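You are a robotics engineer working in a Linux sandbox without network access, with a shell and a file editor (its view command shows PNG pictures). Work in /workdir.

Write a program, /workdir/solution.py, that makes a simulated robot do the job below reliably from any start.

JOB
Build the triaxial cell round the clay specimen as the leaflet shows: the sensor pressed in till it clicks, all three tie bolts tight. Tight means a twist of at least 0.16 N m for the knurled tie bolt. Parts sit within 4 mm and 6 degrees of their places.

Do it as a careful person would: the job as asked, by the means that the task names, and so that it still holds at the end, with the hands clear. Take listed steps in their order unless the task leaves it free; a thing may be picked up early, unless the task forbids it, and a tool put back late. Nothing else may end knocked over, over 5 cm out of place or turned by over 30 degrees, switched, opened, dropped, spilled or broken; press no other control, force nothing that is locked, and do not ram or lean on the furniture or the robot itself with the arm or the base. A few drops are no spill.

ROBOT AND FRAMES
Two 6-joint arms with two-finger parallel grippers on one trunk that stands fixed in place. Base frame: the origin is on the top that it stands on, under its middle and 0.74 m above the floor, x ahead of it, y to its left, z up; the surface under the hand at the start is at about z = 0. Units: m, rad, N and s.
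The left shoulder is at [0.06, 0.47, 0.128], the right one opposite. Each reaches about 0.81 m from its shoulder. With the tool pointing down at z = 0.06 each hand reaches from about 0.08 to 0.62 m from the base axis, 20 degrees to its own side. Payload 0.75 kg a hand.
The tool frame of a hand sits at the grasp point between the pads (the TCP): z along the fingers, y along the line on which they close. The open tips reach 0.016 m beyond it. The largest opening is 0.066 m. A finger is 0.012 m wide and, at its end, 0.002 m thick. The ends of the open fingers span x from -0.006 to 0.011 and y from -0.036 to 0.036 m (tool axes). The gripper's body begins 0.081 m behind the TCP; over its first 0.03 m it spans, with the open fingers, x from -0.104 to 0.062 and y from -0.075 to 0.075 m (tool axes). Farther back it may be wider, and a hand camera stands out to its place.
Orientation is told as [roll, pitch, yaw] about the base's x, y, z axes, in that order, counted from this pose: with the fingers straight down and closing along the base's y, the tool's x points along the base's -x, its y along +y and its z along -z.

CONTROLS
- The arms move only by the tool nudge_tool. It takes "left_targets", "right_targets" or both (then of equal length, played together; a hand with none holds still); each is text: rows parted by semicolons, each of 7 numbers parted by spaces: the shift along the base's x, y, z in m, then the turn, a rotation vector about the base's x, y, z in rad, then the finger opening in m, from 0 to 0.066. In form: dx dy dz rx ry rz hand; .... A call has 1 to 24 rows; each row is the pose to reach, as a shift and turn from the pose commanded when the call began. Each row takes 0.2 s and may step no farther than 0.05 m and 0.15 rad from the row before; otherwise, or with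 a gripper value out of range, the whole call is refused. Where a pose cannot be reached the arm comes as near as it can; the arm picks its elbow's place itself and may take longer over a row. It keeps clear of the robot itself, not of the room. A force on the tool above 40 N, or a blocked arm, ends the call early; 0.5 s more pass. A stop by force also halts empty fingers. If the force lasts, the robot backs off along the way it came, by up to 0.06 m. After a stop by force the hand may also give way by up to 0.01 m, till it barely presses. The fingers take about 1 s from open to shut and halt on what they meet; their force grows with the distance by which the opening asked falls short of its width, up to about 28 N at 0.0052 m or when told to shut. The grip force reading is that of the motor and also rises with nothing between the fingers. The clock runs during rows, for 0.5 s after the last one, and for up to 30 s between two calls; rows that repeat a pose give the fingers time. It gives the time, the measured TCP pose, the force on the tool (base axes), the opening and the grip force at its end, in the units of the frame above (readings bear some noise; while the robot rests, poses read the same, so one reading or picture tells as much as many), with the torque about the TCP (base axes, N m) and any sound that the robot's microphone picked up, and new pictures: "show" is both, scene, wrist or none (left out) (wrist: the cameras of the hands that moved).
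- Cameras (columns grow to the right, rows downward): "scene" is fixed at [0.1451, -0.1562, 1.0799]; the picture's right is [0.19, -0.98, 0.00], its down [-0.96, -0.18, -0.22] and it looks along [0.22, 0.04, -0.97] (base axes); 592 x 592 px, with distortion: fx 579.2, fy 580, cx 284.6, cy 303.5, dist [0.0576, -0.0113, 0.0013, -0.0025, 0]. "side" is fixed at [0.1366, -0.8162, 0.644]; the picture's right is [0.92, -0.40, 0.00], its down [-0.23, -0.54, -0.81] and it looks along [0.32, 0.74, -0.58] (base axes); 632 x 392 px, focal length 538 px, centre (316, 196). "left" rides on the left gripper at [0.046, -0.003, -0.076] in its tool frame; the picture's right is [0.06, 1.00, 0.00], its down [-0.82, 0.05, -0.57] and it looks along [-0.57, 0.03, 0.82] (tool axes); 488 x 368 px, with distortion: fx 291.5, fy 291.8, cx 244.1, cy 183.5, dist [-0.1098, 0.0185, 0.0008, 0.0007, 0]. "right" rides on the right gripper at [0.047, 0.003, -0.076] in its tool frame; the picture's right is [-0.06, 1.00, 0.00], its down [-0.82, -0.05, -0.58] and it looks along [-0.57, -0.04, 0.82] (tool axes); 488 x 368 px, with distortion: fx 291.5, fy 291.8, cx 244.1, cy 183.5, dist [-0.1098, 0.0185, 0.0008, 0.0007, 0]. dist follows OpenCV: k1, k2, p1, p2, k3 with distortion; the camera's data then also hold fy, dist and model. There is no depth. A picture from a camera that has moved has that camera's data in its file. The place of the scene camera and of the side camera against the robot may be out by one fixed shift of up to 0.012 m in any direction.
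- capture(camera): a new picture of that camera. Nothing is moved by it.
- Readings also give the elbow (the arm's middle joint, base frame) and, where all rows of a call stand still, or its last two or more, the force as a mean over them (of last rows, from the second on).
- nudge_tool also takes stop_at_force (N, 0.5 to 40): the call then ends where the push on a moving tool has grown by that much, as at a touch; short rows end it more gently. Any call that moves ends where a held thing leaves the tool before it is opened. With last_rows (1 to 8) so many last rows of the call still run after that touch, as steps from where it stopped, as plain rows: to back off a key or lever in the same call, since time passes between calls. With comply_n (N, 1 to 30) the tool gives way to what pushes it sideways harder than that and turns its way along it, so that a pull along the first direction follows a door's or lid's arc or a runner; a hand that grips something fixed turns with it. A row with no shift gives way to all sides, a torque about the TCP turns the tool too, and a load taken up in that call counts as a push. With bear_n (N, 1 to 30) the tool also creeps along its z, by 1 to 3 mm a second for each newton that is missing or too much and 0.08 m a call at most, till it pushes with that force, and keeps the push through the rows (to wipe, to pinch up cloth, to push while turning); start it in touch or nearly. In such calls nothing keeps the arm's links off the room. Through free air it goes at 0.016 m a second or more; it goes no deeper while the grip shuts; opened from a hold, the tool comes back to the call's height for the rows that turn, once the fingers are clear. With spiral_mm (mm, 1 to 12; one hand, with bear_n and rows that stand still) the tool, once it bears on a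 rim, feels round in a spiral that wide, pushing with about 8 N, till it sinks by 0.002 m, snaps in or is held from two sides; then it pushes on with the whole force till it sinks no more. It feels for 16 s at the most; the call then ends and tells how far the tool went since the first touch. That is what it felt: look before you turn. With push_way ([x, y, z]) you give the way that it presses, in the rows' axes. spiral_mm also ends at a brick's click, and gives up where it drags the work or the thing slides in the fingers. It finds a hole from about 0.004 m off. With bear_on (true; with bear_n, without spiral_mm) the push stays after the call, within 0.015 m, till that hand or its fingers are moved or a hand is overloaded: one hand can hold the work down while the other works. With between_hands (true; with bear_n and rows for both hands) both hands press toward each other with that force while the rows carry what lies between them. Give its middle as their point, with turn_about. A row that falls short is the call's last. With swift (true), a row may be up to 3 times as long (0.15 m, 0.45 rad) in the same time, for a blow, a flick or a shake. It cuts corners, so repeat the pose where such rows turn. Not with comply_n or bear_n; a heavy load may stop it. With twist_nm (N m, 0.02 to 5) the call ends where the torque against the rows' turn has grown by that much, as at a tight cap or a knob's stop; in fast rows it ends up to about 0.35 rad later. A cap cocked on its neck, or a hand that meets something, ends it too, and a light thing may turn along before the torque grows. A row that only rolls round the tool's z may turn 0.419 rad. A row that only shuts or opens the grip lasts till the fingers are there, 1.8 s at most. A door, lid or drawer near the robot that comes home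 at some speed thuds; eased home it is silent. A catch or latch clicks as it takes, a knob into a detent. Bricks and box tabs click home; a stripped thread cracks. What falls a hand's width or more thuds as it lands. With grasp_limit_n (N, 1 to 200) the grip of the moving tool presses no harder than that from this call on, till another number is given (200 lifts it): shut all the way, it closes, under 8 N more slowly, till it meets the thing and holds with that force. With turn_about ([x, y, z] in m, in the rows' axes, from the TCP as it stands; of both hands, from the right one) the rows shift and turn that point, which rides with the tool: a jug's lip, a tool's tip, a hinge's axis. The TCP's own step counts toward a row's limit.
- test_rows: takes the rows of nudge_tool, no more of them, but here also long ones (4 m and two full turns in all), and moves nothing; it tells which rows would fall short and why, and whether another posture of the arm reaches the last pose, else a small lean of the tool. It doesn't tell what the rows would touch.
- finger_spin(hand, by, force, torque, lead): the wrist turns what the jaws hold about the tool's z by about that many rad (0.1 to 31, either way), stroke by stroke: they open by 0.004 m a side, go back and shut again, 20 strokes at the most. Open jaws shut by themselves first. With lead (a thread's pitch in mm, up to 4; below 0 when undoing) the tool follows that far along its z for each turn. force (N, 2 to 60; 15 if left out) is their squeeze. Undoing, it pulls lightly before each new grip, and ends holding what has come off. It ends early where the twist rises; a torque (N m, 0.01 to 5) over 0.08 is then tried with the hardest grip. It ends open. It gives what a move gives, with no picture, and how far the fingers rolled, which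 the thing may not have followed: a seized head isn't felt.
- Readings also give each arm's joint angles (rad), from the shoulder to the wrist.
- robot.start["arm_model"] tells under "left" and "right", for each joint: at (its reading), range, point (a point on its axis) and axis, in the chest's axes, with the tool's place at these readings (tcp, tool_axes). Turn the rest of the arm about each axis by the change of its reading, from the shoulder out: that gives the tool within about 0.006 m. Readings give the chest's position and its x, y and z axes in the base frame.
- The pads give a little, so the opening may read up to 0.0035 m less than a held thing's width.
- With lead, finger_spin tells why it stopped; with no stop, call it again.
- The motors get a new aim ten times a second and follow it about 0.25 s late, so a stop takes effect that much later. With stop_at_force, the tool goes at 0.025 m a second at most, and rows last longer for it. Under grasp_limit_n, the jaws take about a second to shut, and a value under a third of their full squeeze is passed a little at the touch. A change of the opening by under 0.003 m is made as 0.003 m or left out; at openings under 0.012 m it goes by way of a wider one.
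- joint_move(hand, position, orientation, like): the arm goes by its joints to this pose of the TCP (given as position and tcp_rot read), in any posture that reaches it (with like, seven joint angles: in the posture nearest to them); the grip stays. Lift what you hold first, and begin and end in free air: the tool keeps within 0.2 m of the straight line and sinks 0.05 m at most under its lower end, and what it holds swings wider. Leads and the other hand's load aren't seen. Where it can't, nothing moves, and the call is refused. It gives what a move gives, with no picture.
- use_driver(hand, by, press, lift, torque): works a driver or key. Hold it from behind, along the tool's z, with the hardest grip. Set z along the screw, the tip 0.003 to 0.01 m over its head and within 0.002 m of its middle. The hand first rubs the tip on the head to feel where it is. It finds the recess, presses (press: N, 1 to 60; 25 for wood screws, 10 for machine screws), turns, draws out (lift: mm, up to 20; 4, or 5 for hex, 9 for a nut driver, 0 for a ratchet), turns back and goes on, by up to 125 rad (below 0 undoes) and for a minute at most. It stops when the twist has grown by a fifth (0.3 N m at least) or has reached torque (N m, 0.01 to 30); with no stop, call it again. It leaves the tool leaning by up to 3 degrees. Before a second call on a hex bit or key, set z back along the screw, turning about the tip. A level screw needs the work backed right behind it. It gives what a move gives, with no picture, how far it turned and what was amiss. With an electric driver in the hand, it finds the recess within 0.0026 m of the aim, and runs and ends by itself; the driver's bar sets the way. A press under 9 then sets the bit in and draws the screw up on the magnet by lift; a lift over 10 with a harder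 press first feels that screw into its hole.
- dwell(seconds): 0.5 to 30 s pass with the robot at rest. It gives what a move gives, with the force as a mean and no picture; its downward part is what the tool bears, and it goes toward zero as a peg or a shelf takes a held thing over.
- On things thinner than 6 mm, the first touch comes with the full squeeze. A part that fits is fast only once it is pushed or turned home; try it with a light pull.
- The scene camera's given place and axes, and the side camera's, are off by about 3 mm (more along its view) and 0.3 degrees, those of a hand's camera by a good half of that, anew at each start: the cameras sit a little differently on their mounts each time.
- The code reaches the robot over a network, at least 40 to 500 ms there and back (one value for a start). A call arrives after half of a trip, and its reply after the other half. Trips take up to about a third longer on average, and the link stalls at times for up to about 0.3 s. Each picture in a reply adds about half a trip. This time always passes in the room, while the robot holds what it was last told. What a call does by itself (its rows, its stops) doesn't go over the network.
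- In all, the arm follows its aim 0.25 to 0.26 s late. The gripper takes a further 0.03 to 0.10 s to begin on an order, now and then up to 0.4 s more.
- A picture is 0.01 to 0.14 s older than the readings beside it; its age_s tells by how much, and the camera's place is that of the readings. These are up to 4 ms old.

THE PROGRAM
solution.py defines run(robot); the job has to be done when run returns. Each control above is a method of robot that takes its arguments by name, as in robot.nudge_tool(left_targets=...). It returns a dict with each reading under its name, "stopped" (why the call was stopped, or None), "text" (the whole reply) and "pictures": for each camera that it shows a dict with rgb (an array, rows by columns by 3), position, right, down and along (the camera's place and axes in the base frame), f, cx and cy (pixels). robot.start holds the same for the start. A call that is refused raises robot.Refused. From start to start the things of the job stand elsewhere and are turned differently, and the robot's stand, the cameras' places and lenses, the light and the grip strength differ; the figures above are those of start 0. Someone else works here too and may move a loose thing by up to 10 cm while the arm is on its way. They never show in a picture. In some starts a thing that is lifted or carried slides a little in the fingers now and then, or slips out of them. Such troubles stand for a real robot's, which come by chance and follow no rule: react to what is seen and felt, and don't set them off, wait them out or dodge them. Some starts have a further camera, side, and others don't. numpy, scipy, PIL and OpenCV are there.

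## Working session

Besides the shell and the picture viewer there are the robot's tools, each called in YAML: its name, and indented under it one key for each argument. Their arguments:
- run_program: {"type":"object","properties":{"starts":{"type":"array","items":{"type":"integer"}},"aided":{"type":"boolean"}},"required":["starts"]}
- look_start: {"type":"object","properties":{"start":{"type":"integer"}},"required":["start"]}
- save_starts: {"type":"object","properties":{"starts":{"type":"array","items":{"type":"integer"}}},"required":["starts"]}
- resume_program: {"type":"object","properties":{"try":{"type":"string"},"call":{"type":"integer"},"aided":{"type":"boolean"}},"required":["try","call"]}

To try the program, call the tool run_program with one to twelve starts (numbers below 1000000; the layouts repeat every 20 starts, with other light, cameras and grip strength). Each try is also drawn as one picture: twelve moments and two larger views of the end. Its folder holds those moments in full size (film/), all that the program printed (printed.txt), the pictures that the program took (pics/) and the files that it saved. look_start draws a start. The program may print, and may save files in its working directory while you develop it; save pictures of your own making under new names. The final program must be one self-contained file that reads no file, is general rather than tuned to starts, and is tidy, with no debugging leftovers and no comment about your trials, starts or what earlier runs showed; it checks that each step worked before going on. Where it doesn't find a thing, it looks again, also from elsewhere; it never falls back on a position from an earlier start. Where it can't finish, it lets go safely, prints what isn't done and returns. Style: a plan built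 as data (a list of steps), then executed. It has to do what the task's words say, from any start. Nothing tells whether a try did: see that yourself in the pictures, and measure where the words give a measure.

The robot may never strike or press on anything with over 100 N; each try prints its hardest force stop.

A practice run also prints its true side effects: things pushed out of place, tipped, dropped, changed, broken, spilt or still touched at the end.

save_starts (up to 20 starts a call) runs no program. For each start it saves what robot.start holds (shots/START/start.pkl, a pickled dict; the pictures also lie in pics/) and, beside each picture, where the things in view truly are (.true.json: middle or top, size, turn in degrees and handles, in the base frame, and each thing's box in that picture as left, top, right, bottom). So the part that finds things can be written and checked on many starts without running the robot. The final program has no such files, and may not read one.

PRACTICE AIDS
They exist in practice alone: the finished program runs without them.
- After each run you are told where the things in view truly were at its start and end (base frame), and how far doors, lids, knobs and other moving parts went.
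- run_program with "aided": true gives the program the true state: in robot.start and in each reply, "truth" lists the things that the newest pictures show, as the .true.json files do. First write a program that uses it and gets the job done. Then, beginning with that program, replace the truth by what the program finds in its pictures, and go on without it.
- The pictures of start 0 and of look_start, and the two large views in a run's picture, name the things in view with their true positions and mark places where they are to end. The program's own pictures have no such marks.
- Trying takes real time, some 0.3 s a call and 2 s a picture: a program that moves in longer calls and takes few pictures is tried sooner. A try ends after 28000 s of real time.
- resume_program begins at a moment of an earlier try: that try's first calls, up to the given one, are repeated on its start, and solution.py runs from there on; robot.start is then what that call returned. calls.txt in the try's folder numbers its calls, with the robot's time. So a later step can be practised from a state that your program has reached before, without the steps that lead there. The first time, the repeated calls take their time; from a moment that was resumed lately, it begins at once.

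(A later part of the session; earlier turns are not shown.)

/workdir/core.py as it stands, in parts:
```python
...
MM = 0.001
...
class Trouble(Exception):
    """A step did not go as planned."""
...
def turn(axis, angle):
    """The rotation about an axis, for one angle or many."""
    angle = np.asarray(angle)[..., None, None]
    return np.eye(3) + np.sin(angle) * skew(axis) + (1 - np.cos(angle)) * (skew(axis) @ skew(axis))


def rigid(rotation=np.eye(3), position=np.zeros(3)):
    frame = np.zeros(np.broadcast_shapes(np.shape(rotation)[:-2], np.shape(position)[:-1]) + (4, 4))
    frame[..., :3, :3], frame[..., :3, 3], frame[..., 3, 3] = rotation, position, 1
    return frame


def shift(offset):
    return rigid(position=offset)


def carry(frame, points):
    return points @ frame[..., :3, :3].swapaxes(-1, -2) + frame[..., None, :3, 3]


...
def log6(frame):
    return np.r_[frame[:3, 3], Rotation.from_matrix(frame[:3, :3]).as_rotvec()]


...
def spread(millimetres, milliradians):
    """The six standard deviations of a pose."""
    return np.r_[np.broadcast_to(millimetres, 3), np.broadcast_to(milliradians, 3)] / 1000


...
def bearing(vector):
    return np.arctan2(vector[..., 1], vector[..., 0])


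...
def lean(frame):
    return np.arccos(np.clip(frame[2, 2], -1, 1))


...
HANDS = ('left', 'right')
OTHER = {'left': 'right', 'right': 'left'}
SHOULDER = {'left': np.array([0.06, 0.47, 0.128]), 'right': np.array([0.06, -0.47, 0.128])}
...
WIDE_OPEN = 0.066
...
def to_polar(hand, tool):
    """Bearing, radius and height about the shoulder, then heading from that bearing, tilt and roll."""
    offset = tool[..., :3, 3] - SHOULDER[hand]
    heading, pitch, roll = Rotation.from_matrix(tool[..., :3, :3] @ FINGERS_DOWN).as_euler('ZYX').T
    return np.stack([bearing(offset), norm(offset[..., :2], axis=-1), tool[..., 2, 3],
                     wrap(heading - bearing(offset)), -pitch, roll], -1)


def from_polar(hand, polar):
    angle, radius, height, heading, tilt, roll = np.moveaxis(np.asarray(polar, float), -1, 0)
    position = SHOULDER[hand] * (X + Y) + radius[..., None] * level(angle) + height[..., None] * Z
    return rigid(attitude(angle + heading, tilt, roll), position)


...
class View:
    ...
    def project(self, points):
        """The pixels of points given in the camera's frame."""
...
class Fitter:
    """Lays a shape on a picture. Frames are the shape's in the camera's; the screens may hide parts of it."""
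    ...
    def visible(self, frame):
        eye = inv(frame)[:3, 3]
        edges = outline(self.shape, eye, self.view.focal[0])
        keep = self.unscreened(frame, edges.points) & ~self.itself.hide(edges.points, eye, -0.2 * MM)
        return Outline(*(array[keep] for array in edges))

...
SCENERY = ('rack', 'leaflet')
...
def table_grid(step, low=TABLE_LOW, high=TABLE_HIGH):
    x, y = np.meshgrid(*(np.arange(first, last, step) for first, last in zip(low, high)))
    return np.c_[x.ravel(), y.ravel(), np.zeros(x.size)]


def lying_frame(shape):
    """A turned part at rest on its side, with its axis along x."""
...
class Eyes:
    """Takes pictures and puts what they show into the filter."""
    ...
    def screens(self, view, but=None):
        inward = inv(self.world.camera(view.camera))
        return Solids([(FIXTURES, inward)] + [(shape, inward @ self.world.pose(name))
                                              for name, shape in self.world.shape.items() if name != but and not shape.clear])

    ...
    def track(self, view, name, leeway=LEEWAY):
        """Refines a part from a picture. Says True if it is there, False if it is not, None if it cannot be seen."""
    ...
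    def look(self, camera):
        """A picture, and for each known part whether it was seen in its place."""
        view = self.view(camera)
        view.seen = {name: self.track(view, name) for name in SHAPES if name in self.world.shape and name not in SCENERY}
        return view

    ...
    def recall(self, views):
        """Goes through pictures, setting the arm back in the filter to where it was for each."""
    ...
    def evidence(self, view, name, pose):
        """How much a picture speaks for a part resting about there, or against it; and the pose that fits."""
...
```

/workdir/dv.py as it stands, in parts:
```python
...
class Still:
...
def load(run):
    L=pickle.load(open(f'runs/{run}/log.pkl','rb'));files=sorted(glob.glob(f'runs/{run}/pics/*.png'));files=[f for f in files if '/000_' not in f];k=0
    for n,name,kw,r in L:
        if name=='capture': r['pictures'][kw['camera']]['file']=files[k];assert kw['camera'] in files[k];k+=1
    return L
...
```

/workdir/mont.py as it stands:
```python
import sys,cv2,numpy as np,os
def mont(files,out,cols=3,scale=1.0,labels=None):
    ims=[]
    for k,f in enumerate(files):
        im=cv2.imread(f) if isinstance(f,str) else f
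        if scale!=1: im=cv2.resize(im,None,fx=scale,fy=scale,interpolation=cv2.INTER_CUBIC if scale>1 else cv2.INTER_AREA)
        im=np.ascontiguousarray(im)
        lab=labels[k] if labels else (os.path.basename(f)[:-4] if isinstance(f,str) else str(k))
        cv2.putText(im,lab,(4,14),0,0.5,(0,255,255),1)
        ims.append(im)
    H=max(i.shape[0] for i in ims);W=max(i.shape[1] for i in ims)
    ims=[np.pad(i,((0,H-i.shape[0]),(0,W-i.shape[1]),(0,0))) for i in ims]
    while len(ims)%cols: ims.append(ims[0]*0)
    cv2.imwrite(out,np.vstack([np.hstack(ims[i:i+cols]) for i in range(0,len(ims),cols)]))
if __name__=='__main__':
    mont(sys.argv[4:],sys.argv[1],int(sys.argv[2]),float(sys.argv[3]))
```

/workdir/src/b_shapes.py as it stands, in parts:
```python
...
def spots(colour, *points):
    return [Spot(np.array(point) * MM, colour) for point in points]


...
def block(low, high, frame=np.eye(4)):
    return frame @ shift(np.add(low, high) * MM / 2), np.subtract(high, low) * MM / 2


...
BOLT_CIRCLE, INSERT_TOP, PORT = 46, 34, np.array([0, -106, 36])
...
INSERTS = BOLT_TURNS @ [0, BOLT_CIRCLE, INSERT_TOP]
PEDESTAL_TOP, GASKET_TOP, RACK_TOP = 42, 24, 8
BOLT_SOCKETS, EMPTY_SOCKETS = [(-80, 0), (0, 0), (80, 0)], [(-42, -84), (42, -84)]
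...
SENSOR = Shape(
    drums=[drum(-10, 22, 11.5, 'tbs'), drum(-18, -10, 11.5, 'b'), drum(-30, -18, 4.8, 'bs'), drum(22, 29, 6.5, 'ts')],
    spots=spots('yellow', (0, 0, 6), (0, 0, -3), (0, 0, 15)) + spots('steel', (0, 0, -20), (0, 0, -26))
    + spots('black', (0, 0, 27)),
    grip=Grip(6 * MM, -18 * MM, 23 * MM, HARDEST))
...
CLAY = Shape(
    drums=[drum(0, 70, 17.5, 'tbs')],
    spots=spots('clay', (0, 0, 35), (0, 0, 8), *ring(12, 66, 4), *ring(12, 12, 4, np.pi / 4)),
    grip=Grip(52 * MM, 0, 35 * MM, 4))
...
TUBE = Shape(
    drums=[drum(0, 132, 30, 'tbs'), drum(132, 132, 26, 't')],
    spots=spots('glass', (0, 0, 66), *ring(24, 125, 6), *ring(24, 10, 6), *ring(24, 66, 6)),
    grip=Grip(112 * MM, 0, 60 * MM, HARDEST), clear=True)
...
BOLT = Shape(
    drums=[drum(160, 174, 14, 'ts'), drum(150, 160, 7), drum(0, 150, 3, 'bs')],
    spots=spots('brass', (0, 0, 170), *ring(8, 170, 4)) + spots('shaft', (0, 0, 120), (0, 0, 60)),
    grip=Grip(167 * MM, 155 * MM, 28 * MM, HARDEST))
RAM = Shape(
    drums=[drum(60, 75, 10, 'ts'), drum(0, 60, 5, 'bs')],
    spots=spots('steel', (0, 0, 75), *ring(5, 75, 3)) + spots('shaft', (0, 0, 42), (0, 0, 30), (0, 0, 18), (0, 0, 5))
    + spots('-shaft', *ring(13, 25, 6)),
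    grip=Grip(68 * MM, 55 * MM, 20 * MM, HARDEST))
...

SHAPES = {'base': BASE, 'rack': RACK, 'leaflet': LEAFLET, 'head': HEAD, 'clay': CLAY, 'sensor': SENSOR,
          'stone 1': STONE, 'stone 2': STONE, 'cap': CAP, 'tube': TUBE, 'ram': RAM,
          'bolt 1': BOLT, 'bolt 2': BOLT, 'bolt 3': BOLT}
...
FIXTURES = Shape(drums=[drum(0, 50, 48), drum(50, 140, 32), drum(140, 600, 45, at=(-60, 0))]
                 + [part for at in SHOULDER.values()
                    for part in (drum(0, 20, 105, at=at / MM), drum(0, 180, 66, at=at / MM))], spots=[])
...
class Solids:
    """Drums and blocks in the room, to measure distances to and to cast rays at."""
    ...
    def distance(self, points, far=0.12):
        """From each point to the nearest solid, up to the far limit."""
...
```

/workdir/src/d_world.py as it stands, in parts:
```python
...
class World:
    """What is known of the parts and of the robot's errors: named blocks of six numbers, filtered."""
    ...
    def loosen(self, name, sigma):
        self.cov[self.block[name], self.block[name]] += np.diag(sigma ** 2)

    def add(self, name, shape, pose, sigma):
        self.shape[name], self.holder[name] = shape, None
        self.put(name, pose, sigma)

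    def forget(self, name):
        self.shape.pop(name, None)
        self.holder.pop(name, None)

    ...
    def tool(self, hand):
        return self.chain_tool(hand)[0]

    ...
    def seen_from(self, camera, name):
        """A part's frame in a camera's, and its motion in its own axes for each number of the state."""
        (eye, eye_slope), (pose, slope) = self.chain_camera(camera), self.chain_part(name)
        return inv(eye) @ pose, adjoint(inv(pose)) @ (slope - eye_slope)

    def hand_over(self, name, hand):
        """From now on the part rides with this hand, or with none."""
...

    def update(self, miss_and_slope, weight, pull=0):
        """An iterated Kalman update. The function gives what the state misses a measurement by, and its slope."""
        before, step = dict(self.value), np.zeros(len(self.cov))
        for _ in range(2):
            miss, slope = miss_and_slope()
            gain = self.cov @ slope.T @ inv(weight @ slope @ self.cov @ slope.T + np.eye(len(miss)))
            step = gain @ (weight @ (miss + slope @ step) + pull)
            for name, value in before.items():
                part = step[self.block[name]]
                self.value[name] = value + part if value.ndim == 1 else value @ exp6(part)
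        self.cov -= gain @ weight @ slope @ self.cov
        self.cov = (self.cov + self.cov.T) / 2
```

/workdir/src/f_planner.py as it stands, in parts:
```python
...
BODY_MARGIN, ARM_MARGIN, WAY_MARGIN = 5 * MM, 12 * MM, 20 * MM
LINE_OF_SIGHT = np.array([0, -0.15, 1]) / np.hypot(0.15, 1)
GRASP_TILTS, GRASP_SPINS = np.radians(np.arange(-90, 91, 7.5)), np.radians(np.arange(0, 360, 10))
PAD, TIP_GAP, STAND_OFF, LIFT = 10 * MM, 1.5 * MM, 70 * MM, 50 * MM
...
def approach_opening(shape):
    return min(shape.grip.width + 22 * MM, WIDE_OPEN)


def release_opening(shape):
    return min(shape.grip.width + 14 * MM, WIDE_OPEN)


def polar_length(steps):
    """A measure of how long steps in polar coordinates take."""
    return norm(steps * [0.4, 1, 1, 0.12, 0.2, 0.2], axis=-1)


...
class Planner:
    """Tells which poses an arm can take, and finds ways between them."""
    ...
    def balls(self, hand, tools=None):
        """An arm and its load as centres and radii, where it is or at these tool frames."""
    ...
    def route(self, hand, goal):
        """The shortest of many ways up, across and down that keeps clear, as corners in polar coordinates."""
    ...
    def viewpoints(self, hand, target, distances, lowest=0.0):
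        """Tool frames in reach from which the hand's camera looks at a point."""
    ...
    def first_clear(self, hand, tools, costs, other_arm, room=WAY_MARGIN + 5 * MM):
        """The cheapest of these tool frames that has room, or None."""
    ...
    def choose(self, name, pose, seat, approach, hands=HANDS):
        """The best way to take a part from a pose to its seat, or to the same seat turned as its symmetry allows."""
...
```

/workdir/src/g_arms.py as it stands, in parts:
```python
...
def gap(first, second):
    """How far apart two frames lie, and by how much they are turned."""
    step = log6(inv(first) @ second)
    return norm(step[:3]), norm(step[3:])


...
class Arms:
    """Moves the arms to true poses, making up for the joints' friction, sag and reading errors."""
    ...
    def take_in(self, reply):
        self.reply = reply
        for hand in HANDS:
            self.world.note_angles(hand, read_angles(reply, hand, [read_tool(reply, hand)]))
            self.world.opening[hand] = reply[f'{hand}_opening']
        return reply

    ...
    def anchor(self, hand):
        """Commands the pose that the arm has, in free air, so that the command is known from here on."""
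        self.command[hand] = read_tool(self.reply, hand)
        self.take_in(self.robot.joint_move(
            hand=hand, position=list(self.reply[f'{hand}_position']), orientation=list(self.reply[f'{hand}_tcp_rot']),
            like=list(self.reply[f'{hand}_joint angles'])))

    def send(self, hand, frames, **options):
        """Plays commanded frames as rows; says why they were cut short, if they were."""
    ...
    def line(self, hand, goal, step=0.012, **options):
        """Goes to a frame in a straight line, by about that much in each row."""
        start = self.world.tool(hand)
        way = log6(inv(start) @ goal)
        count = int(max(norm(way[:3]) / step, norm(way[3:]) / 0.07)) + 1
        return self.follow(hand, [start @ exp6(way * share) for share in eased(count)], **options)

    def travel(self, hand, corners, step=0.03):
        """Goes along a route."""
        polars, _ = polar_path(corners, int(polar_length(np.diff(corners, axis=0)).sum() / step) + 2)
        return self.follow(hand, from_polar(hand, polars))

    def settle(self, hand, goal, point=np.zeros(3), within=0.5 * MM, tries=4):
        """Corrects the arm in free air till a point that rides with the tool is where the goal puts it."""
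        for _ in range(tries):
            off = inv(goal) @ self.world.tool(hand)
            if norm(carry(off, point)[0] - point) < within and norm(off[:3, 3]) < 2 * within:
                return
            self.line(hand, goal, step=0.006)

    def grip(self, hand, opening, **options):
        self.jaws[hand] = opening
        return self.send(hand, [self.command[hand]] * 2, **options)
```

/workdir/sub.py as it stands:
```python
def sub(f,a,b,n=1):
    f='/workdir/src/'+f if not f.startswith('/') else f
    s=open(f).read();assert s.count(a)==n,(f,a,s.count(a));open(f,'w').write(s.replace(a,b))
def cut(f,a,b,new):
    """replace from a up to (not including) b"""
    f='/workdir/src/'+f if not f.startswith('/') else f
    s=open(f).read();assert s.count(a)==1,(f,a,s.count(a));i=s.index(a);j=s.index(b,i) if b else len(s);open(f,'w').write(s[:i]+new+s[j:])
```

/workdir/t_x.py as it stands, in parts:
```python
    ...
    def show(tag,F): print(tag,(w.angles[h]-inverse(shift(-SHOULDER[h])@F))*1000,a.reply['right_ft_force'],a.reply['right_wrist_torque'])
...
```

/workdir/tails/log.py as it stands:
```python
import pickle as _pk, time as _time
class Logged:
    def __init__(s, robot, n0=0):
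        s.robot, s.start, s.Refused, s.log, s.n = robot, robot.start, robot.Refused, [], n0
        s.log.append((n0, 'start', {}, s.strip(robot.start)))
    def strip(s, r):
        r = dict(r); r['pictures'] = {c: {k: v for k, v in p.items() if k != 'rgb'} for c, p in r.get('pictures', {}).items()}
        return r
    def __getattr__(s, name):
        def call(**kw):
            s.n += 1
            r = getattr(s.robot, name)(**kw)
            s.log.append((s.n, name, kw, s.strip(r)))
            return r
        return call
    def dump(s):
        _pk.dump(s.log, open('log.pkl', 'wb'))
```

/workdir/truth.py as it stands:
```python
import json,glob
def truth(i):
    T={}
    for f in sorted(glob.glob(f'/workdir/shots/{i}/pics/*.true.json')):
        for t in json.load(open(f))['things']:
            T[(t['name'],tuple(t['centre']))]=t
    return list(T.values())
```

```bash
cd /workdir && cat > src/h_job.py <<'E'


# ---------------------------------------------------------------- the job

Step = namedtuple('Step', 'part seat approach work')      # the seat and the way to it are given in the base's frame


def step(part, seat, approach, work):
    return Step(part, shift(np.array(seat) * MM), np.array(approach) * MM, work)


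def plan():
    """The steps of the leaflet. An approach lists the offsets from the seat through which the part comes in."""
    stack = [step(part, height * Z, [14 * Z, 4 * Z], 'stand')
             for part, height in (('stone 1', PEDESTAL_TOP), ('clay', 50), ('stone 2', 120), ('cap', 128))]
    bolts = [step(f'bolt {k + 1}', insert, [0.5 * insert * (X + Y) + 6 * Z, 6 * Z], 'screw') for k, insert in enumerate(INSERTS)]
    return [step('sensor', PORT + 30 * Z, [14 * Z, 4 * Z], 'press'), *stack,
            step('tube', GASKET_TOP * Z, [134 * Z, 60 * Z, 12 * Z], 'stand'),
            step('head', 150 * Z, [20 * Z, 10 * Z], 'stand'), *bolts,
            step('ram', 144 * Z, [56 * Z, 46 * Z], 'stand')]


# Where each hand looks at first: the point (mirrored for the right hand), the heading and the tilt in degrees.
SWEEP = [('base', 0, 10), ('base', 50, -10), ('base', -50, 0), ((0.48, 0.12), 0, 0), ((0.52, 0.38), 20, 0),
         ((0.28, 0.42), 80, -15), ((0.16, 0.24), -70, -15), ((0.15, 0.05), -20, -10)]
FAINT = ('tube', 'ram')
SURVEY_HEIGHT = 0.23


class Job:
    def __init__(self, robot):
        self.world = World(robot.start)
        self.arms, self.planner = Arms(robot, self.world), Planner(self.world)
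        self.eyes = Eyes(self.world, self.arms)

    # ---- getting about

    def park(self, hand):
        side = np.sign(SHOULDER[hand][1])
        self.arms.travel(hand, self.planner.route(hand, from_polar(hand, [0.6 * side, 0.24, 0.3, 0, 0, 0])))

    def go(self, hand, goal):
        """Goes to a frame by a clear way; the other arm leaves if there is none."""
        try:
            corners = self.planner.route(hand, goal)
        except Trouble:
            self.park(OTHER[hand])
            corners = self.planner.route(hand, goal)
        stopped = self.arms.travel(hand, corners)
        if stopped:
            raise Trouble(f'the {hand} arm was stopped on its way: {stopped}')

    def make_room(self, hand, tools):
        """Sends the other arm away if this one would come near it at these frames."""
        (centres, radii), (others, sizes) = self.planner.balls(hand, tools), self.planner.balls(OTHER[hand])
        if (cdist(centres, others) - radii[:, None] - sizes).min() < ARM_MARGIN + WAY_MARGIN:
            self.park(OTHER[hand])

    # ---- finding the parts

    def look_at(self, hand, target, heading, tilt, distances=(0.3, 0.36, 0.42)):
        """A picture of a point from high up, as nearly with that heading and tilt as can be; None if out of reach."""
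        tools = self.planner.viewpoints(hand, target, distances, SURVEY_HEIGHT)
        _, _, height, headings, tilts, _ = to_polar(hand, tools).T
        costs = np.abs(headings - np.radians(heading)) + 2 * np.abs(tilts - np.radians(tilt)) + 4 * height
        goal = self.planner.first_clear(hand, tools, costs, None)
        if goal is not None:
            self.go(hand, goal)
            return self.eyes.look(hand)

    def find(self, name, views, ways, near=None):
        """Finds a part in pictures; with the rack come the bolts that stand in it."""
        if self.eyes.find(name, views, ways, near) and name == 'rack':
            for k, socket in enumerate(BOLT_SOCKETS):
                pose = self.world.pose('rack') @ shift(np.r_[socket, RACK_TOP] * MM)
                self.world.add(f'bolt {k + 1}', BOLT, pose, spread([4, 4, 0.3], [5, 5, 0]))
                for view in self.eyes.recall(views):
                    self.eyes.track(view, f'bolt {k + 1}')

    def search(self, name, views, ways, near=None):
        """Looks for a part from one place after another, till a close look bears a find out."""
        places = list(table_grid(0.2, (0.13, -0.45), (0.6, 0.4)))
        if near is not None:
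            places = [near * (X + Y)] * 2 + sorted(places, key=lambda place: norm(place - near))
        for attempt, place in enumerate(places):
            if name not in self.world.shape:
                self.find(name, views, ways, near if attempt < 4 else None)
            found = name in self.world.shape
            place = carry(self.world.pose(name), SHAPES[name].spots[0].point)[0] if found else place
            hand = min(HANDS, key=lambda hand: norm(place - SHOULDER[hand]))
            view = self.look_at(hand, place, (0, 60, -60)[attempt % 3], -10, (0.24, 0.3, 0.36))
            if view:
                views.append(view)
                if found and self.eyes.evidence(view, name, self.world.pose(name))[0] > 0.05:
                    return
            self.world.forget(name)
        raise Trouble(f'the {name} is nowhere to be seen')

    def survey(self):
        """Finds all parts, and learns the errors of both arms from what their cameras show."""
        world = self.world
        for hand in HANDS:
            self.arms.anchor(hand)
        for hand in HANDS:
            self.park(hand)
        views = [self.eyes.view('scene')]
        wanted = ['leaflet'] + [name for name in SHAPES if name != 'leaflet' and SHAPES[name] is not BOLT]
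        for name in wanted:
            if name not in FAINT:
                self.find(name, views, [name == 'sensor'])
        if 'base' not in world.shape:
            self.search('base', views, [False])
        for hand in HANDS:
            side = np.sign(SHOULDER[hand][1])
            for point, heading, tilt in SWEEP:
                target = world.pose('base')[:3, 3] if point == 'base' else np.array([point[0], side * point[1], 0.02])
                views += filter(None, [self.look_at(hand, target, side * heading, tilt)])
        for name in wanted:
            if name not in world.shape:
                self.find(name, views, [name == 'sensor'])
        for name in wanted[1:]:
            votes = [self.eyes.evidence(view, name, world.pose(name))[0] for view in self.eyes.recall(views) if name in world.shape]
            if sum(votes) < 0.8 and not (name == 'rack' and votes):
                self.search(name, views, [name == 'sensor'])

    def find_again(self, name):
        """For a part that is not where it was thought to be."""
        near = self.world.pose(name)[:3, 3]
        self.world.forget(name)
        self.search(name, [self.eyes.look('scene')], [False, True] if SHAPES[name] in LONG_SHAPES else [False], near)

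    # ---- taking and letting go

    def check_hold(self, hand, name):
        if abs(self.world.opening[hand] - SHAPES[name].grip.width) > 4 * MM:
            raise Trouble(f'the {name} is not in the hand')

    def see_held(self, hand, name, cameras):
        """Measures how a part sits in the hand, where it may have slid."""
        self.check_hold(hand, name)
        self.world.loosen(name, spread(0.2, [4, 4, 1]))
        for camera in cameras:
            view = self.eyes.look(camera)
            if view.seen[name] is False:
                self.eyes.track(view, name, spread(4, [60, 60, 20]))

    def take(self, name, choice):
        world, arms, hand, grip = self.world, self.arms, choice.hand, SHAPES[name].grip
        above_part = max(part.high for part in SHAPES[name].drums) - grip.height + 14 * MM

        def backed_off(distance):
            return world.pose(name) @ choice.grasp @ shift(-distance * Z)

        self.make_room(hand, np.array([backed_off(0), backed_off(STAND_OFF), shift(LIFT * Z) @ backed_off(0)]))
        arms.jaws[hand] = approach_opening(SHAPES[name])
        self.go(hand, backed_off(STAND_OFF))
        before = world.pose(name)
        if self.eyes.look(hand).seen[name] is False or gap(before, world.pose(name))[0] > 12 * MM:
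            raise Trouble(f'the {name} is not where it was')
        arms.line(hand, backed_off(above_part))
        self.eyes.look(hand)
        arms.settle(hand, backed_off(above_part), 1.5 * MM)
        arms.line(hand, backed_off(0), step=0.008)
        self.eyes.look(hand)
        arms.settle(hand, backed_off(0), 1.3 * MM)
        arms.grip(hand, 0, grasp_limit_n=grip.squeeze)
        self.check_hold(hand, name)
        world.grasp(name, hand)
        arms.line(hand, shift(LIFT * Z) @ world.tool(hand), free=False)
        self.see_held(hand, name, [hand])

    def let_go(self, hand, name):
        world, arms = self.world, self.arms
        arms.grip(hand, release_opening(SHAPES[name]))
        world.hand_over(name, None)
        world.loosen(name, spread(0.7, [12, 12, 5]))
        arms.line(hand, world.tool(hand) @ shift(-STAND_OFF * Z), step=0.01)

    # ---- bringing a part to its seat

    def lend_eye(self, hand, target, tools):
        """Puts the other hand where its camera sees a point from the side, clear of this arm's frames; says if it could."""
        helper, planner = OTHER[hand], self.planner
        busy = planner.balls(hand, np.vstack([tools, self.world.tool(hand)[None]]))
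        options = planner.viewpoints(helper, target, (0.15, 0.19, 0.24, 0.3))
        eyes = (options @ self.world.value[helper, 'lens'])[:, :3, 3]
        own = (tools[-1] @ self.world.value[hand, 'lens'])[:3, 3] - target
        sights = eyes - target
        alike = (sights @ own / norm(sights, axis=1) / norm(own)) ** 2
        rays = target + np.linspace(0.2, 1, 9)[:, None, None] * sights
        screened = (cdist(rays.reshape(-1, 3), busy[0]) - busy[1]).min(1).reshape(9, -1).min(0) < 12 * MM
        far_from_now = polar_length(to_polar(helper, options) - to_polar(helper, self.world.tool(helper)))
        costs = 5 * norm(sights, axis=1) + 1.5 * alike + 2 * screened + 0.7 * far_from_now \
            + 1.5 * np.abs(sights[:, 2] / norm(sights, axis=1) - 0.5)
        goal = planner.first_clear(helper, options, costs, busy)
        try:
            if goal is not None:
                self.arms.jaws[helper] = WIDE_OPEN
                self.arms.travel(helper, planner.route(helper, goal))
                return True
        except Trouble:
            pass
        self.make_room(hand, tools)
        return False

    def offset(self, name, seat):
        """How far a part's lower end is from where the seat has it, in the seat's axes."""
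        return carry(inv(seat) @ self.world.pose(name), SHAPES[name].drums and min(part.low for part in SHAPES[name].drums) * Z)[0] \
            - min(part.low for part in SHAPES[name].drums) * Z

    def bring(self, name, hand, seat, approach):
        """Carries a part through the offsets of its approach, correcting by what the cameras show. The seat is a function."""
        world, arms = self.world, self.arms

        def tool_at(way):
            return shift(way) @ seat() @ inv(world.value[name])

        tools = np.array([tool_at(way) for way in [*approach, 0 * Z]])
        cameras = [hand] + [OTHER[hand]] * self.lend_eye(hand, seat()[:3, 3], tools)
        self.go(hand, shift(0.015 * Z) @ tools[0])
        for way in approach:
            self.see_held(hand, name, cameras)
            arms.line(hand, tool_at(way), step=0.008)
            arms.settle(hand, tool_at(way), 1.5 * MM, world.value[name][:3, 3])
        for _ in range(3):
            self.see_held(hand, name, cameras)
            if norm(self.offset(name, shift(approach[-1]) @ seat())[:2]) < 0.8 * MM:
                break
            arms.settle(hand, tool_at(approach[-1]), 0.8 * MM, world.value[name][:3, 3], tries=2)
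        return cameras

    def stand(self, name, hand, seat, cameras):
        """Lowers a part till it stands on its seat."""
        world, arms = self.world, self.arms
        for _ in range(4):
            arms.line(hand, shift(-1.2 * MM * Z) @ seat() @ inv(world.value[name]), step=0.006, free=False)
            self.see_held(hand, name, cameras)
            off = self.offset(name, seat())
            if off[2] < 1.5 * MM and norm(off[:2]) < 2 * MM:
                return self.let_go(hand, name)
        raise Trouble(f'the {name} does not go down on its seat')

    def press(self, name, hand, seat, cameras):
        world, arms = self.world, self.arms
        arms.line(hand, shift(-9 * MM * Z) @ seat() @ inv(world.value[name]), step=0.003, free=False)
        self.see_held(hand, name, cameras)
        for force in (10, 18, 28):
            arms.send(hand, [arms.command[hand]] * 10, bear_n=force, push_way=[0, 0, -1])
            print(arms.reply['text'])
            self.see_held(hand, name, cameras)
            if 'click' in arms.reply['text']:
                break
        self.let_go(hand, name)

    def screw(self, name, hand, seat, cameras):
        raise Trouble('no screwing yet')

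    def relay(self, name, seat, approach):
        """Puts a part down where, and turned so that, a hand can take it on to its seat."""
        world, planner, pose = self.world, self.planner, self.world.pose(name)
        others = Solids([(FIXTURES, np.eye(4))] + [(shape, world.pose(other)) for other, shape in world.shape.items() if other != name])
        places = table_grid(0.04, (0.12, -0.4), (0.5, 0.4))
        room = others.distance(places + 0.02 * Z, 0.15)
        reach = np.max([norm(places - SHOULDER[hand] * (X + Y), axis=1) for hand in HANDS], axis=0)
        rest = lying_frame(SHAPES[name]) if lean(pose) > 0.5 else np.eye(4)
        best = None
        for place in places[np.argsort(0.2 * reach - room)[:30:3]]:
            for heading in np.radians(np.arange(0, 360, 45) if lean(pose) > 0.5 else [0]):
                spot = rigid(turn(Z, heading), place) @ rest
                onward = planner.choose(name, spot, seat, approach)
                if onward.cost < np.inf:
                    spot = spot if lean(pose) < 0.5 else spot @ rigid(turn(Z, bearing(spot[2]) - bearing(pose[2])))
                    first = planner.choose(name, pose, spot, [0.02 * Z])
                    if first.cost < np.inf and (best is None or first.cost + onward.cost < best[0]):
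                        best = first.cost + onward.cost, first, spot @ rigid(turn(Z, first.turn))
            if best and best[0] < 5:
                break
        if best is None:
            raise Trouble(f'no hand can bring the {name} to its place')
        _, choice, spot = best
        self.take(name, choice)
        self.make_room(choice.hand, (spot @ choice.grasp)[None])
        self.go(choice.hand, shift(0.025 * Z) @ spot @ inv(world.value[name]))
        self.stand(name, choice.hand, lambda: spot, [choice.hand])
        self.eyes.look(choice.hand)

    def carry_out(self, step):
        world, name = self.world, step.part
        approach = step.approach @ world.pose('base')[:3, :3].T
        choice = self.planner.choose(name, world.pose(name), world.pose('base') @ step.seat, approach)
        if choice.cost == np.inf:
            self.relay(name, world.pose('base') @ step.seat, approach)
            choice = self.planner.choose(name, world.pose(name), world.pose('base') @ step.seat, approach)

        def seat():
            return world.pose('base') @ step.seat @ rigid(turn(Z, choice.turn))

        self.take(name, choice)
        cameras = self.bring(name, choice.hand, seat, approach)
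        getattr(self, step.work)(name, choice.hand, seat, cameras)
        for camera in cameras:
            self.eyes.look(camera)
E
python3 - <<'E'
from sub import *
sub('b_shapes.py',"SHAPES = {","LONG_SHAPES = (SENSOR, CLAY, TUBE, BOLT, RAM)\nSHAPES = {")
sub('h_job.py',"[False, True] if SHAPES[name] in LONG_SHAPES else [False]","[False, True] if name.split()[0] in LONG_PARTS else [False]")
sub('b_shapes.py',"LONG_SHAPES = (SENSOR, CLAY, TUBE, BOLT, RAM)","LONG_PARTS = ('sensor', 'clay', 'tube', 'bolt', 'ram')")
cut('h_job.py',"        return carry(inv(seat) @ self.world.pose(name), SHAPES","\n    def bring","""        end = min(part.low for part in SHAPES[name].drums) * Z
        return (carry(self.world.pose(name), end) - carry(seat, end))[0]
""")
sub('h_job.py',"is from where the seat has it, in the seat's axes.","is from where the seat has it.")
cut('g_arms.py',"    def settle(","\n    def grip",'''    def settle(self, hand, goal, within, point=PAD * Z, tries=3):
        """Corrects the arm in free air till a point that rides with the tool is where the goal puts it."""
        for _ in range(tries):
            if norm(carry(self.world.tool(hand), point) - carry(goal, point)) > within:
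                self.line(hand, goal, step=0.006)
''')
sub('d_world.py','''    def update(''','''    def grasp(self, name, hand):
        """The fingers have shut on a part: its axis now lies midway between them."""
        self.hand_over(name, hand)
        self.loosen(name, spread([1, 1, 0.4], [12, 12, 8]))
        points = self.shape[name].grip.height * Z + [[0, 0, 0], [0, 0, 0.03]]

        def miss_and_slope():
            across = self.value[name][1, :3]
            slope = np.zeros((2, len(self.cov)))
            slope[:, self.block[name]] = np.c_[[across] * 2, np.cross(points, across)]
            return -carry(self.value[name], points)[:, 1], slope
        self.update(miss_and_slope, np.diag(np.array([0.25, 0.6]) ** -2) / MM ** 2)

    def update(''')
sub('f_planner.py',"np.arange(-90, 91, 7.5)","np.arange(-82.5, 83, 7.5)")
E
cat > tails/dev.py <<'E'
import os as _os, traceback as _tb, sys as _sys
np.set_printoptions(precision=1, suppress=True, linewidth=200)
_OUT = open('dev.txt', 'w')
def P(*a):
    print(*a, file=_OUT, flush=True)
def _wrap(cls, name, after):
    f = getattr(cls, name)
    def g(self, *a, **k):
        r = f(self, *a, **k); after(self, r, *a, **k); return r
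    setattr(cls, name, g)
_LOOKS = []
def _look(self, view, camera):
    n = self.arms.robot.n
    _LOOKS.append((n, camera, dict(view.seen), {k: self.world.seen_from(camera, k)[0] for k in self.world.shape}, _pk.dumps(self._before)))
    bad = [k for k, s in view.seen.items() if s is False]
    P(f'  {n} look {camera} ok:', ''.join(k[0] + k[-1] + ' ' for k, s in view.seen.items() if s), 'BAD' * bool(bad), *bad)
_v = Eyes.view
def _view(self, camera):
    v = _v(self, camera); self._before = dict(self.world.__dict__, shape=list(self.world.shape), value=dict(self.world.value), cov=self.world.cov.astype(np.float32), angles=dict(self.world.angles), holder=dict(self.world.holder)); return v
Eyes.view = _view
_wrap(Eyes, 'look', _look)
def _follow(self, r, hand, tools, free=True, **k):
    d = (self.world.tool(hand) - tools[-1])[:3, 3] * 1000
    P(f'  {self.robot.n} move {hand[0]} {len(tools)} rows t={self.reply["time_s"]:.0f} miss', d, r or '', *[l for l in self.reply['text'].split('\n') if 'sound' in l.lower() or 'microphone' in l.lower()])
_wrap(Arms, 'follow', _follow)
_wrap(Arms, 'grip', lambda self, r, hand, opening, **k: P(f'  {self.robot.n} grip {hand[0]} {opening*1000:.0f} ->', self.reply[hand + '_opening'] * 1000, self.reply[hand + '_gripper_force'], r or ''))
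_wrap(Job, 'offset', lambda self, r, name, seat: P('     offset', name, r * 1000, 'lean', round(np.degrees(lean(self.world.pose(name))), 1)))
_t = Job.take
def _take(self, name, choice):
    P('TAKE', name, choice.hand, 'cost %.1f' % choice.cost, np.degrees(to_polar(choice.hand, self.world.pose(name) @ choice.grasp)[3:5])); _t(self, name, choice)
    P('     in hand vs plan', log6(choice.grasp @ self.world.value[name]) * 1000)
Job.take = _take
def _save(job, robot, k):
    _pk.dump((k, {**job.world.__dict__, 'shape': list(job.world.shape)}, {a: b for a, b in job.arms.__dict__.items() if a not in ('robot', 'world', 'reply')},
              {a: b for a, b in job.eyes.__dict__.items() if a not in ('arms', 'world', '_before', 'sums')}, {a: b for a, b in job.__dict__.items() if a not in ('arms', 'world', 'eyes', 'planner')}), open(f'state_{robot.n}.pkl', 'wb'))
def _restore(robot, path):
    k, w, a, e, j = _pk.load(open(path, 'rb'))
    job = Job.__new__(Job); job.world = World.__new__(World); job.world.__dict__.update(w, shape={n: SHAPES[n] for n in w['shape']})
    job.arms = Arms(robot, job.world); job.arms.__dict__.update(a); job.planner = Planner(job.world); job.eyes = Eyes(job.world, job.arms); job.eyes.__dict__.update(e); job.__dict__.update(j)
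    robot.n = int(path.split('_')[-1][:-4])
    return job, k
def run(robot):
    robot = Logged(robot); cfg = CFG
    try:
        if 'state' in cfg:
            job, first = _restore(robot, '/workdir/runs/' + cfg['state'])
        else:
            job, first = Job(robot), 0
            job.survey()
        for k, st in list(enumerate(plan()))[first:cfg.get('last', 99)]:
            job.arms.take_in(robot.dwell(seconds=0.5)); _save(job, robot, k)
            P('STEP', k, st.part, 'call', robot.n, 'cpu %.0f' % _time.process_time()); print('step', k, st.part, 'call', robot.n)
            job.carry_out(st)
            job.offset(st.part, job.world.pose('base') @ st.seat)
        job.arms.take_in(robot.dwell(seconds=0.5)); _save(job, robot, k + 1); print('end call', robot.n)
    except Exception:
        P(_tb.format_exc()); print(_tb.format_exc()[-600:])
    finally:
        robot.dump(); _pk.dump(_LOOKS, open('looks.pkl', 'wb'))
E
cat > mk <<'E'
#!/bin/bash
# ./mk "dict(...)" [tail]
echo "CFG = ${1:-dict()}" > tails/cfg.py; python3 build.py tails/log.py tails/cfg.py tails/dev.py $2
E
chmod +x mk; ./mk "dict(last=7)"
```

```text
(no output)
```

run_program:
  starts: [18]

```text
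start 18: the program ran to its end; ended at 160 s after 57 calls; force stops 0; side effects: none; picture: runs/012_start18/film.png
truly, at the start (base frame, m): triaxial cell base middle [0.203, -0.048, 0.021], turned 176.0 degrees; porous stone middle [0.449, -0.1, 0.004], turned 11.0 degrees; clay specimen middle [0.389, -0.117, 0.035], turned 97.0 degrees; porous stone middle [0.223, 0.188, 0.004], turned 107.0 degrees; loading cap middle [0.431, 0.35, 0.008], turned -102.0 degrees; clear tube middle [0.301, 0.165, 0.066], turned 19.0 degrees; head plate middle [0.092, 0.287, 0.018], turned -157.0 degrees; loading ram middle [0.249, -0.316, 0.038], turned -90.0 degrees; pressure sensor middle [0.459, -0.499, 0.012], turned 102.0 degrees; knurled tie bolt middle [0.485, -0.262, 0.095], turned -104.0 degrees; knurled tie bolt middle [0.466, -0.34, 0.095], turned -104.0 degrees; knurled tie bolt middle [0.447, -0.418, 0.095], turned -104.0 degrees; bolt rack middle [0.426, -0.33, 0.024], turned -104.0 degrees; leaflet middle [0.66, -0.128, 0.133], turned -95.0 degrees
truly, at the end (base frame, m): triaxial cell base middle [0.203, -0.048, 0.021], turned 176.0 degrees; porous stone middle [0.449, -0.1, 0.004], turned 11.0 degrees; clay specimen middle [0.389, -0.117, 0.035], turned 97.0 degrees; porous stone middle [0.223, 0.188, 0.004], turned 107.0 degrees; loading cap middle [0.431, 0.35, 0.008], turned -102.0 degrees; clear tube middle [0.301, 0.165, 0.066], turned 19.0 degrees; head plate middle [0.092, 0.287, 0.018], turned -157.0 degrees; loading ram middle [0.249, -0.316, 0.038], turned -90.0 degrees; pressure sensor middle [0.389, -0.536, 0.012], turned 106.0 degrees; knurled tie bolt middle [0.485, -0.262, 0.095], turned -104.0 degrees; knurled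 tie bolt middle [0.466, -0.34, 0.095], turned -104.0 degrees; knurled tie bolt middle [0.447, -0.418, 0.095], turned -104.0 degrees; bolt rack middle [0.426, -0.33, 0.024], turned -104.0 degrees; leaflet middle [0.66, -0.128, 0.133], turned -95.0 degrees
step 0 sensor call 48
, line 1535, in _take
    P('TAKE', name, choice.hand, 'cost %.1f' % choice.cost, np.degrees(to_polar(choice.hand, self.world.pose(name) @ choice.grasp)[3:5])); _t(self, name, choice)
                                                                                                                                           ~~^^^^^^^^^^^^^^^^^^^^
  File "solution.py", line 1346, in take
    self.check_hold(hand, name)
    ~~~~~~~~~~~~~~~^^^^^^^^^^^^
  File "solution.py", line 1315, in check_hold
    raise Trouble(f'the {name} is not in the hand')
<run_path>.Trouble: the sensor is not in the hand
```

```bash
cd /workdir; tail -n +30 runs/012_start18/dev.txt | cut -c1-140 | head -120
```

```text
  39 move r 8 rows t=111 miss [-0.1  0.1 -1.2] 
  40 look right ok: sr  
  42 move r 16 rows t=120 miss [-0.   0.9  0.1] 
  43 look right ok: be cy  
  44 move r 8 rows t=124 miss [-0.3 -1.2  0.2] 
  45 look right ok: be hd cy s1  
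  46 move l 14 rows t=139 miss [-0.1  0.1 -0.9] 
  47 look left ok: cp te  
STEP 0 sensor call 48 cpu 22
TAKE sensor right cost 2.3 [ 16.6 -37.5]
  50 move r 26 rows t=150 miss [1.  0.9 2.8] 
  51 look right ok: sr b3  
  52 move r 3 rows t=153 miss [ 0.4 -0.3 -1.2] 
  53 look right ok:  BAD sensor
  54 move r 5 rows t=156 miss [-0.3 -0.1  1.6] 
  55 look right ok:  BAD sensor
  56 move r 1 rows t=158 miss [0.4 0.2 0.5] 
  57 grip r 0 -> 0.0 24.4 
Traceback (most recent call last):
  File "solution.py", line 1558, in run
    job.carry_out(st)
    ~~~~~~~~~~~~~^^^^
  File "solution.py", line 1477, in carry_out
    self.take(name, choice)
    ~~~~~~~~~^^^^^^^^^^^^^^
  File "solution.py", line 1535, in _take
    P('TAKE', name, choice.hand, 'cost %.1f' % choice.cost, np.degrees(to_polar(choice.hand, self.world.pose(name) @ choice.grasp)[3:5])); _
                                                                                                                                           ~
  File "solution.py", line 1346, in take
    self.check_hold(hand, name)
    ~~~~~~~~~~~~~~~^^^^^^^^^^^^
  File "solution.py", line 1315, in check_hold
    raise Trouble(f'the {name} is not in the hand')
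<run_path>.Trouble: the sensor is not in the hand
```

```bash
cd /workdir && cat >> dv.py <<'E'
def looks(run):
    L={n:r for n,name,kw,r in load(run) if name=='capture'};out={}
    for n,cam,seen,frames,st in pickle.load(open(f'runs/{run}/looks.pkl','rb')): out[n]=(cam,seen,frames,st,L[n])
    return out
def relook(entry):
    """world as it was before the look, eyes, view"""
    cam,seen,frames,st,r=entry;d=pickle.loads(st);w=World.__new__(World);w.__dict__.update(d,shape={n:SHAPES[n] for n in d['shape']},cov=d['cov'].astype(float))
    p=r['pictures'][cam];e=Eyes(w,Still({cam:dict(p,rgb=cv2.imread(p['file'])[...,::-1])}));return w,e,e.view(cam)
def show(run,ns,cols=3,sc=1.3,crop=None,raw=False,redo=False,out='v/a.png'):
    K=looks(run);ims=[];ns=[n for n in ns if n in K]
    for n in ns:
        cam,seen,frames,st,r=K[n];w,e,v=relook(K[n])
        if redo: v=e.look(cam);frames={k:w.seen_from(cam,k)[0] for k in w.shape};seen=v.seen
        im=cv2.resize(v.rgb[...,::-1].astype(np.uint8),None,fx=sc,fy=sc,interpolation=cv2.INTER_CUBIC)
        for k,fr in frames.items():
            if raw or k not in w.shape or k in SCENERY: continue
            o=Fitter(v,SHAPES[k],e.screens(v,k)).visible(fr);col={True:(0,255,0),False:(0,0,255),None:(255,0,255)}[seen.get(k)]
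            for u in v.project(carry(fr,o.points)): cv2.circle(im,tuple(np.round(((u+.5)*sc-.5)*16).astype(int)),9,col,-1,cv2.LINE_AA,4)
        if crop:
            k,z,size=crop;u=v.project(carry(frames[k],np.array([z if np.ndim(z) else [0,0,z]])*MM))[0];im=cv2.getRectSubPix(im,(int(size*sc),)*2,tuple(map(float,(u+.5)*sc-.5)))
        ims.append(im)
    mont(ims,out,cols,1,[f'{n} {K[n][0]}' for n in ns])
E
python3 -c "
from dv import *
show('012_start18',[40,51,53],sc=1.3)"
```

```text
(no output)
```

View /workdir/v/a.png

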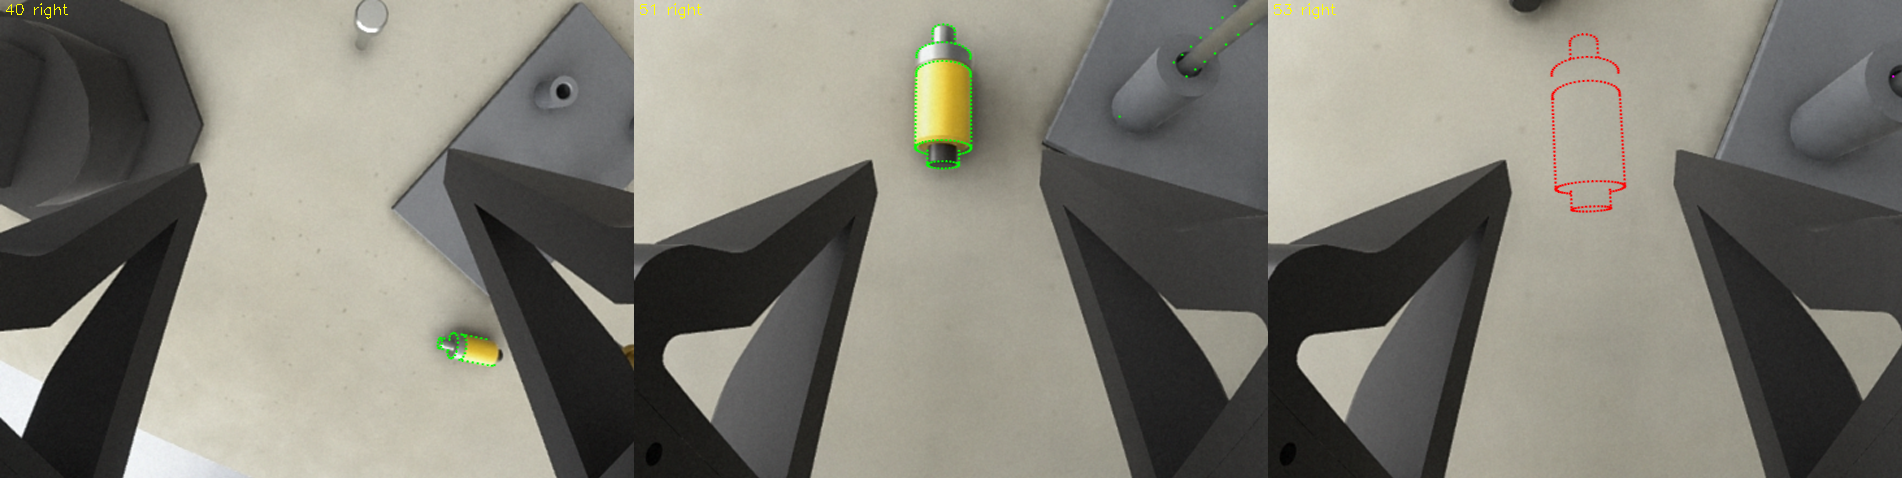

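```bash
cd /workdir && python3 - <<'E'
from sub import *
cut('h_job.py',"        before = world.pose(name)\n","        arms.grip(hand, 0,","""        self.active, expected = hand, world.pose(name)
        for distance, then in ((STAND_OFF, above_part), (above_part, 0), (0, None)):
            if self.eyes.look(hand).seen[name] is False or gap(expected, world.pose(name))[0] > 12 * MM:
                raise Trouble(f'the {name} is not where it was')
            if distance < STAND_OFF:
                arms.settle(hand, backed_off(distance), 1.4 * MM)
            if then is not None:
                arms.line(hand, backed_off(then), step=0.01)
""")
sub('h_job.py',"        self.eyes = Eyes(self.world, self.arms)\n","        self.eyes, self.active = Eyes(self.world, self.arms), None\n")
sub('h_job.py',"    def carry_out(self, step):\n","""    def carry_out(self, step):
        for _ in range(4):
            try:
                return self.attempt(step)
            except Trouble as trouble:
                print(f'{step.part}: {trouble}')
                self.recover(step.part)
        raise Trouble(f'the {step.part} could not be put in its place')

    def recover(self, name):
        world, arms, hand = self.world, self.arms, self.active
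        if world.holder[name]:
            if abs(world.opening[hand] - SHAPES[name].grip.width) < 4 * MM:
                raise Trouble('still held')
            world.hand_over(name, None)
        if hand:
            arms.grip(hand, approach_opening(SHAPES[name]))
            arms.line(hand, world.tool(hand) @ shift(-STAND_OFF * Z))
            arms.jaws[hand], self.active = WIDE_OPEN, None
        self.find_again(name)

    def attempt(self, step):
""")
sub('h_job.py',"        arms.line(hand, world.tool(hand) @ shift(-STAND_OFF * Z), step=0.01)\n","        arms.line(hand, world.tool(hand) @ shift(-STAND_OFF * Z), step=0.01)\n        self.active = None\n")
E
grep -c . runs/012_start18/calls.txt; sed -n 46,49p runs/012_start18/calls.txt; ./mk "dict(last=7,state='012_start18/state_48.pkl')"; sed -i 's/job.__dict__.update(j)/job.active = None; job.__dict__.update(j)/' tails/dev.py;  ./mk "dict(last=7,state='012_start18/state_48.pkl')"
```

```text
57
46 138.8 s nudge_tool
47 139.1 s capture
48 140.8 s dwell
49 147.3 s nudge_tool
```

resume_program:
  try: "runs/012_start18"
  call: 48

```text
start 18: the program ran to its end; ended at 191 s after 25 calls; force stops 0; side effects: none; picture: runs/013_start18/film.png
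truly, at the start (base frame, m): triaxial cell base middle [0.203, -0.048, 0.021], turned 176.0 degrees; porous stone middle [0.449, -0.1, 0.004], turned 11.0 degrees; clay specimen middle [0.389, -0.117, 0.035], turned 97.0 degrees; porous stone middle [0.223, 0.188, 0.004], turned 107.0 degrees; loading cap middle [0.431, 0.35, 0.008], turned -102.0 degrees; clear tube middle [0.301, 0.165, 0.066], turned 19.0 degrees; head plate middle [0.092, 0.287, 0.018], turned -157.0 degrees; loading ram middle [0.249, -0.316, 0.038], turned -90.0 degrees; pressure sensor middle [0.459, -0.499, 0.012], turned 102.0 degrees; knurled tie bolt middle [0.485, -0.262, 0.095], turned -104.0 degrees; knurled tie bolt middle [0.466, -0.34, 0.095], turned -104.0 degrees; knurled tie bolt middle [0.447, -0.418, 0.095], turned -104.0 degrees; bolt rack middle [0.426, -0.33, 0.024], turned -104.0 degrees; leaflet middle [0.66, -0.128, 0.133], turned -95.0 degrees
truly, at the end (base frame, m): triaxial cell base middle [0.203, -0.048, 0.021], turned 176.0 degrees; porous stone middle [0.449, -0.1, 0.004], turned 11.0 degrees; clay specimen middle [0.389, -0.117, 0.035], turned 97.0 degrees; porous stone middle [0.223, 0.188, 0.004], turned 107.0 degrees; loading cap middle [0.431, 0.35, 0.008], turned -102.0 degrees; clear tube middle [0.301, 0.165, 0.066], turned 19.0 degrees; head plate middle [0.092, 0.287, 0.018], turned -157.0 degrees; loading ram middle [0.249, -0.316, 0.038], turned -90.0 degrees; pressure sensor middle [0.389, -0.536, 0.012], turned 106.0 degrees; knurled tie bolt middle [0.485, -0.262, 0.095], turned -104.0 degrees; knurled tie bolt middle [0.466, -0.34, 0.095], turned -104.0 degrees; knurled tie bolt middle [0.447, -0.418, 0.095], turned -104.0 degrees; bolt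 rack middle [0.426, -0.33, 0.024], turned -104.0 degrees
step 0 sensor call 49
sensor: the sensor is not where it was
sensor: the right arm has no clear way
sensor: the right arm has no clear way
sensor: the right arm has no clear way
Traceback (most recent call last):
  File "solution.py", line 1579, in run
    job.carry_out(st)
    ~~~~~~~~~~~~~^^^^
  File "solution.py", line 1473, in carry_out
    raise Trouble(f'the {step.part} could not be put in its place')
<run_path>.Trouble: the sensor could not be put in its place
```

```bash
cd /workdir; cat runs/013*/dev.txt | cut -c1-130 | head -150
```

```text
STEP 0 sensor call 49 cpu 0
TAKE sensor right cost 2.3 [ 16.6 -37.5]
  51 move r 26 rows t=152 miss [0.9 1.  1.9] 
  52 look right ok: sr b3  
  53 move r 4 rows t=155 miss [ 0.3 -0.1  0.1] 
  54 look right ok:  BAD sensor
  55 grip r 45 -> 45.0 0.1 
  56 move r 6 rows t=158 miss [-11.2  -4.1 -13. ] out of reach
  57 look scene ok: be hd cy s1 s2 te rm b1 b2 b3  
  58 move r 10 rows t=163 miss [1.7 1.8 5.4] 
  59 look right ok: b3  
  60 move r 8 rows t=168 miss [0.5 1.7 2.7] 
  61 look right ok: sr b1 b2 b3  
TAKE sensor right cost 2.4 [-155.5   45. ]
  62 move l 14 rows t=173 miss [-0.9 -0.4 -0.8] 
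  63 look scene ok: be hd cy s1 s2 cp te rm b1 b2 b3  
  64 move r 6 rows t=178 miss [1.3 0.3 0.3] 
  65 look right ok: sr  
TAKE sensor right cost 2.4 [-155.8   45. ]
  66 move l 2 rows t=181 miss [0.2 0.1 0.6] 
  67 look scene ok: be hd cy s1 s2 cp te rm b1 b2 b3  
  68 move r 2 rows t=184 miss [-0.6  0.1  0.2] 
  69 look right ok: sr  
TAKE sensor right cost 2.4 [-155.6   45. ]
  70 move l 2 rows t=187 miss [-0.3 -0.6 -0. ] 
  71 look scene ok: be hd cy s1 s2 cp te rm b1 b2 b3  
  72 move r 2 rows t=190 miss [-0.7  0.3  0.5] 
  73 look right ok: sr rm  
Traceback (most recent call last):
  File "solution.py", line 1579, in run
    job.carry_out(st)
    ~~~~~~~~~~~~~^^^^
  File "solution.py", line 1473, in carry_out
    raise Trouble(f'the {step.part} could not be put in its place')
<run_path>.Trouble: the sensor could not be put in its place
```

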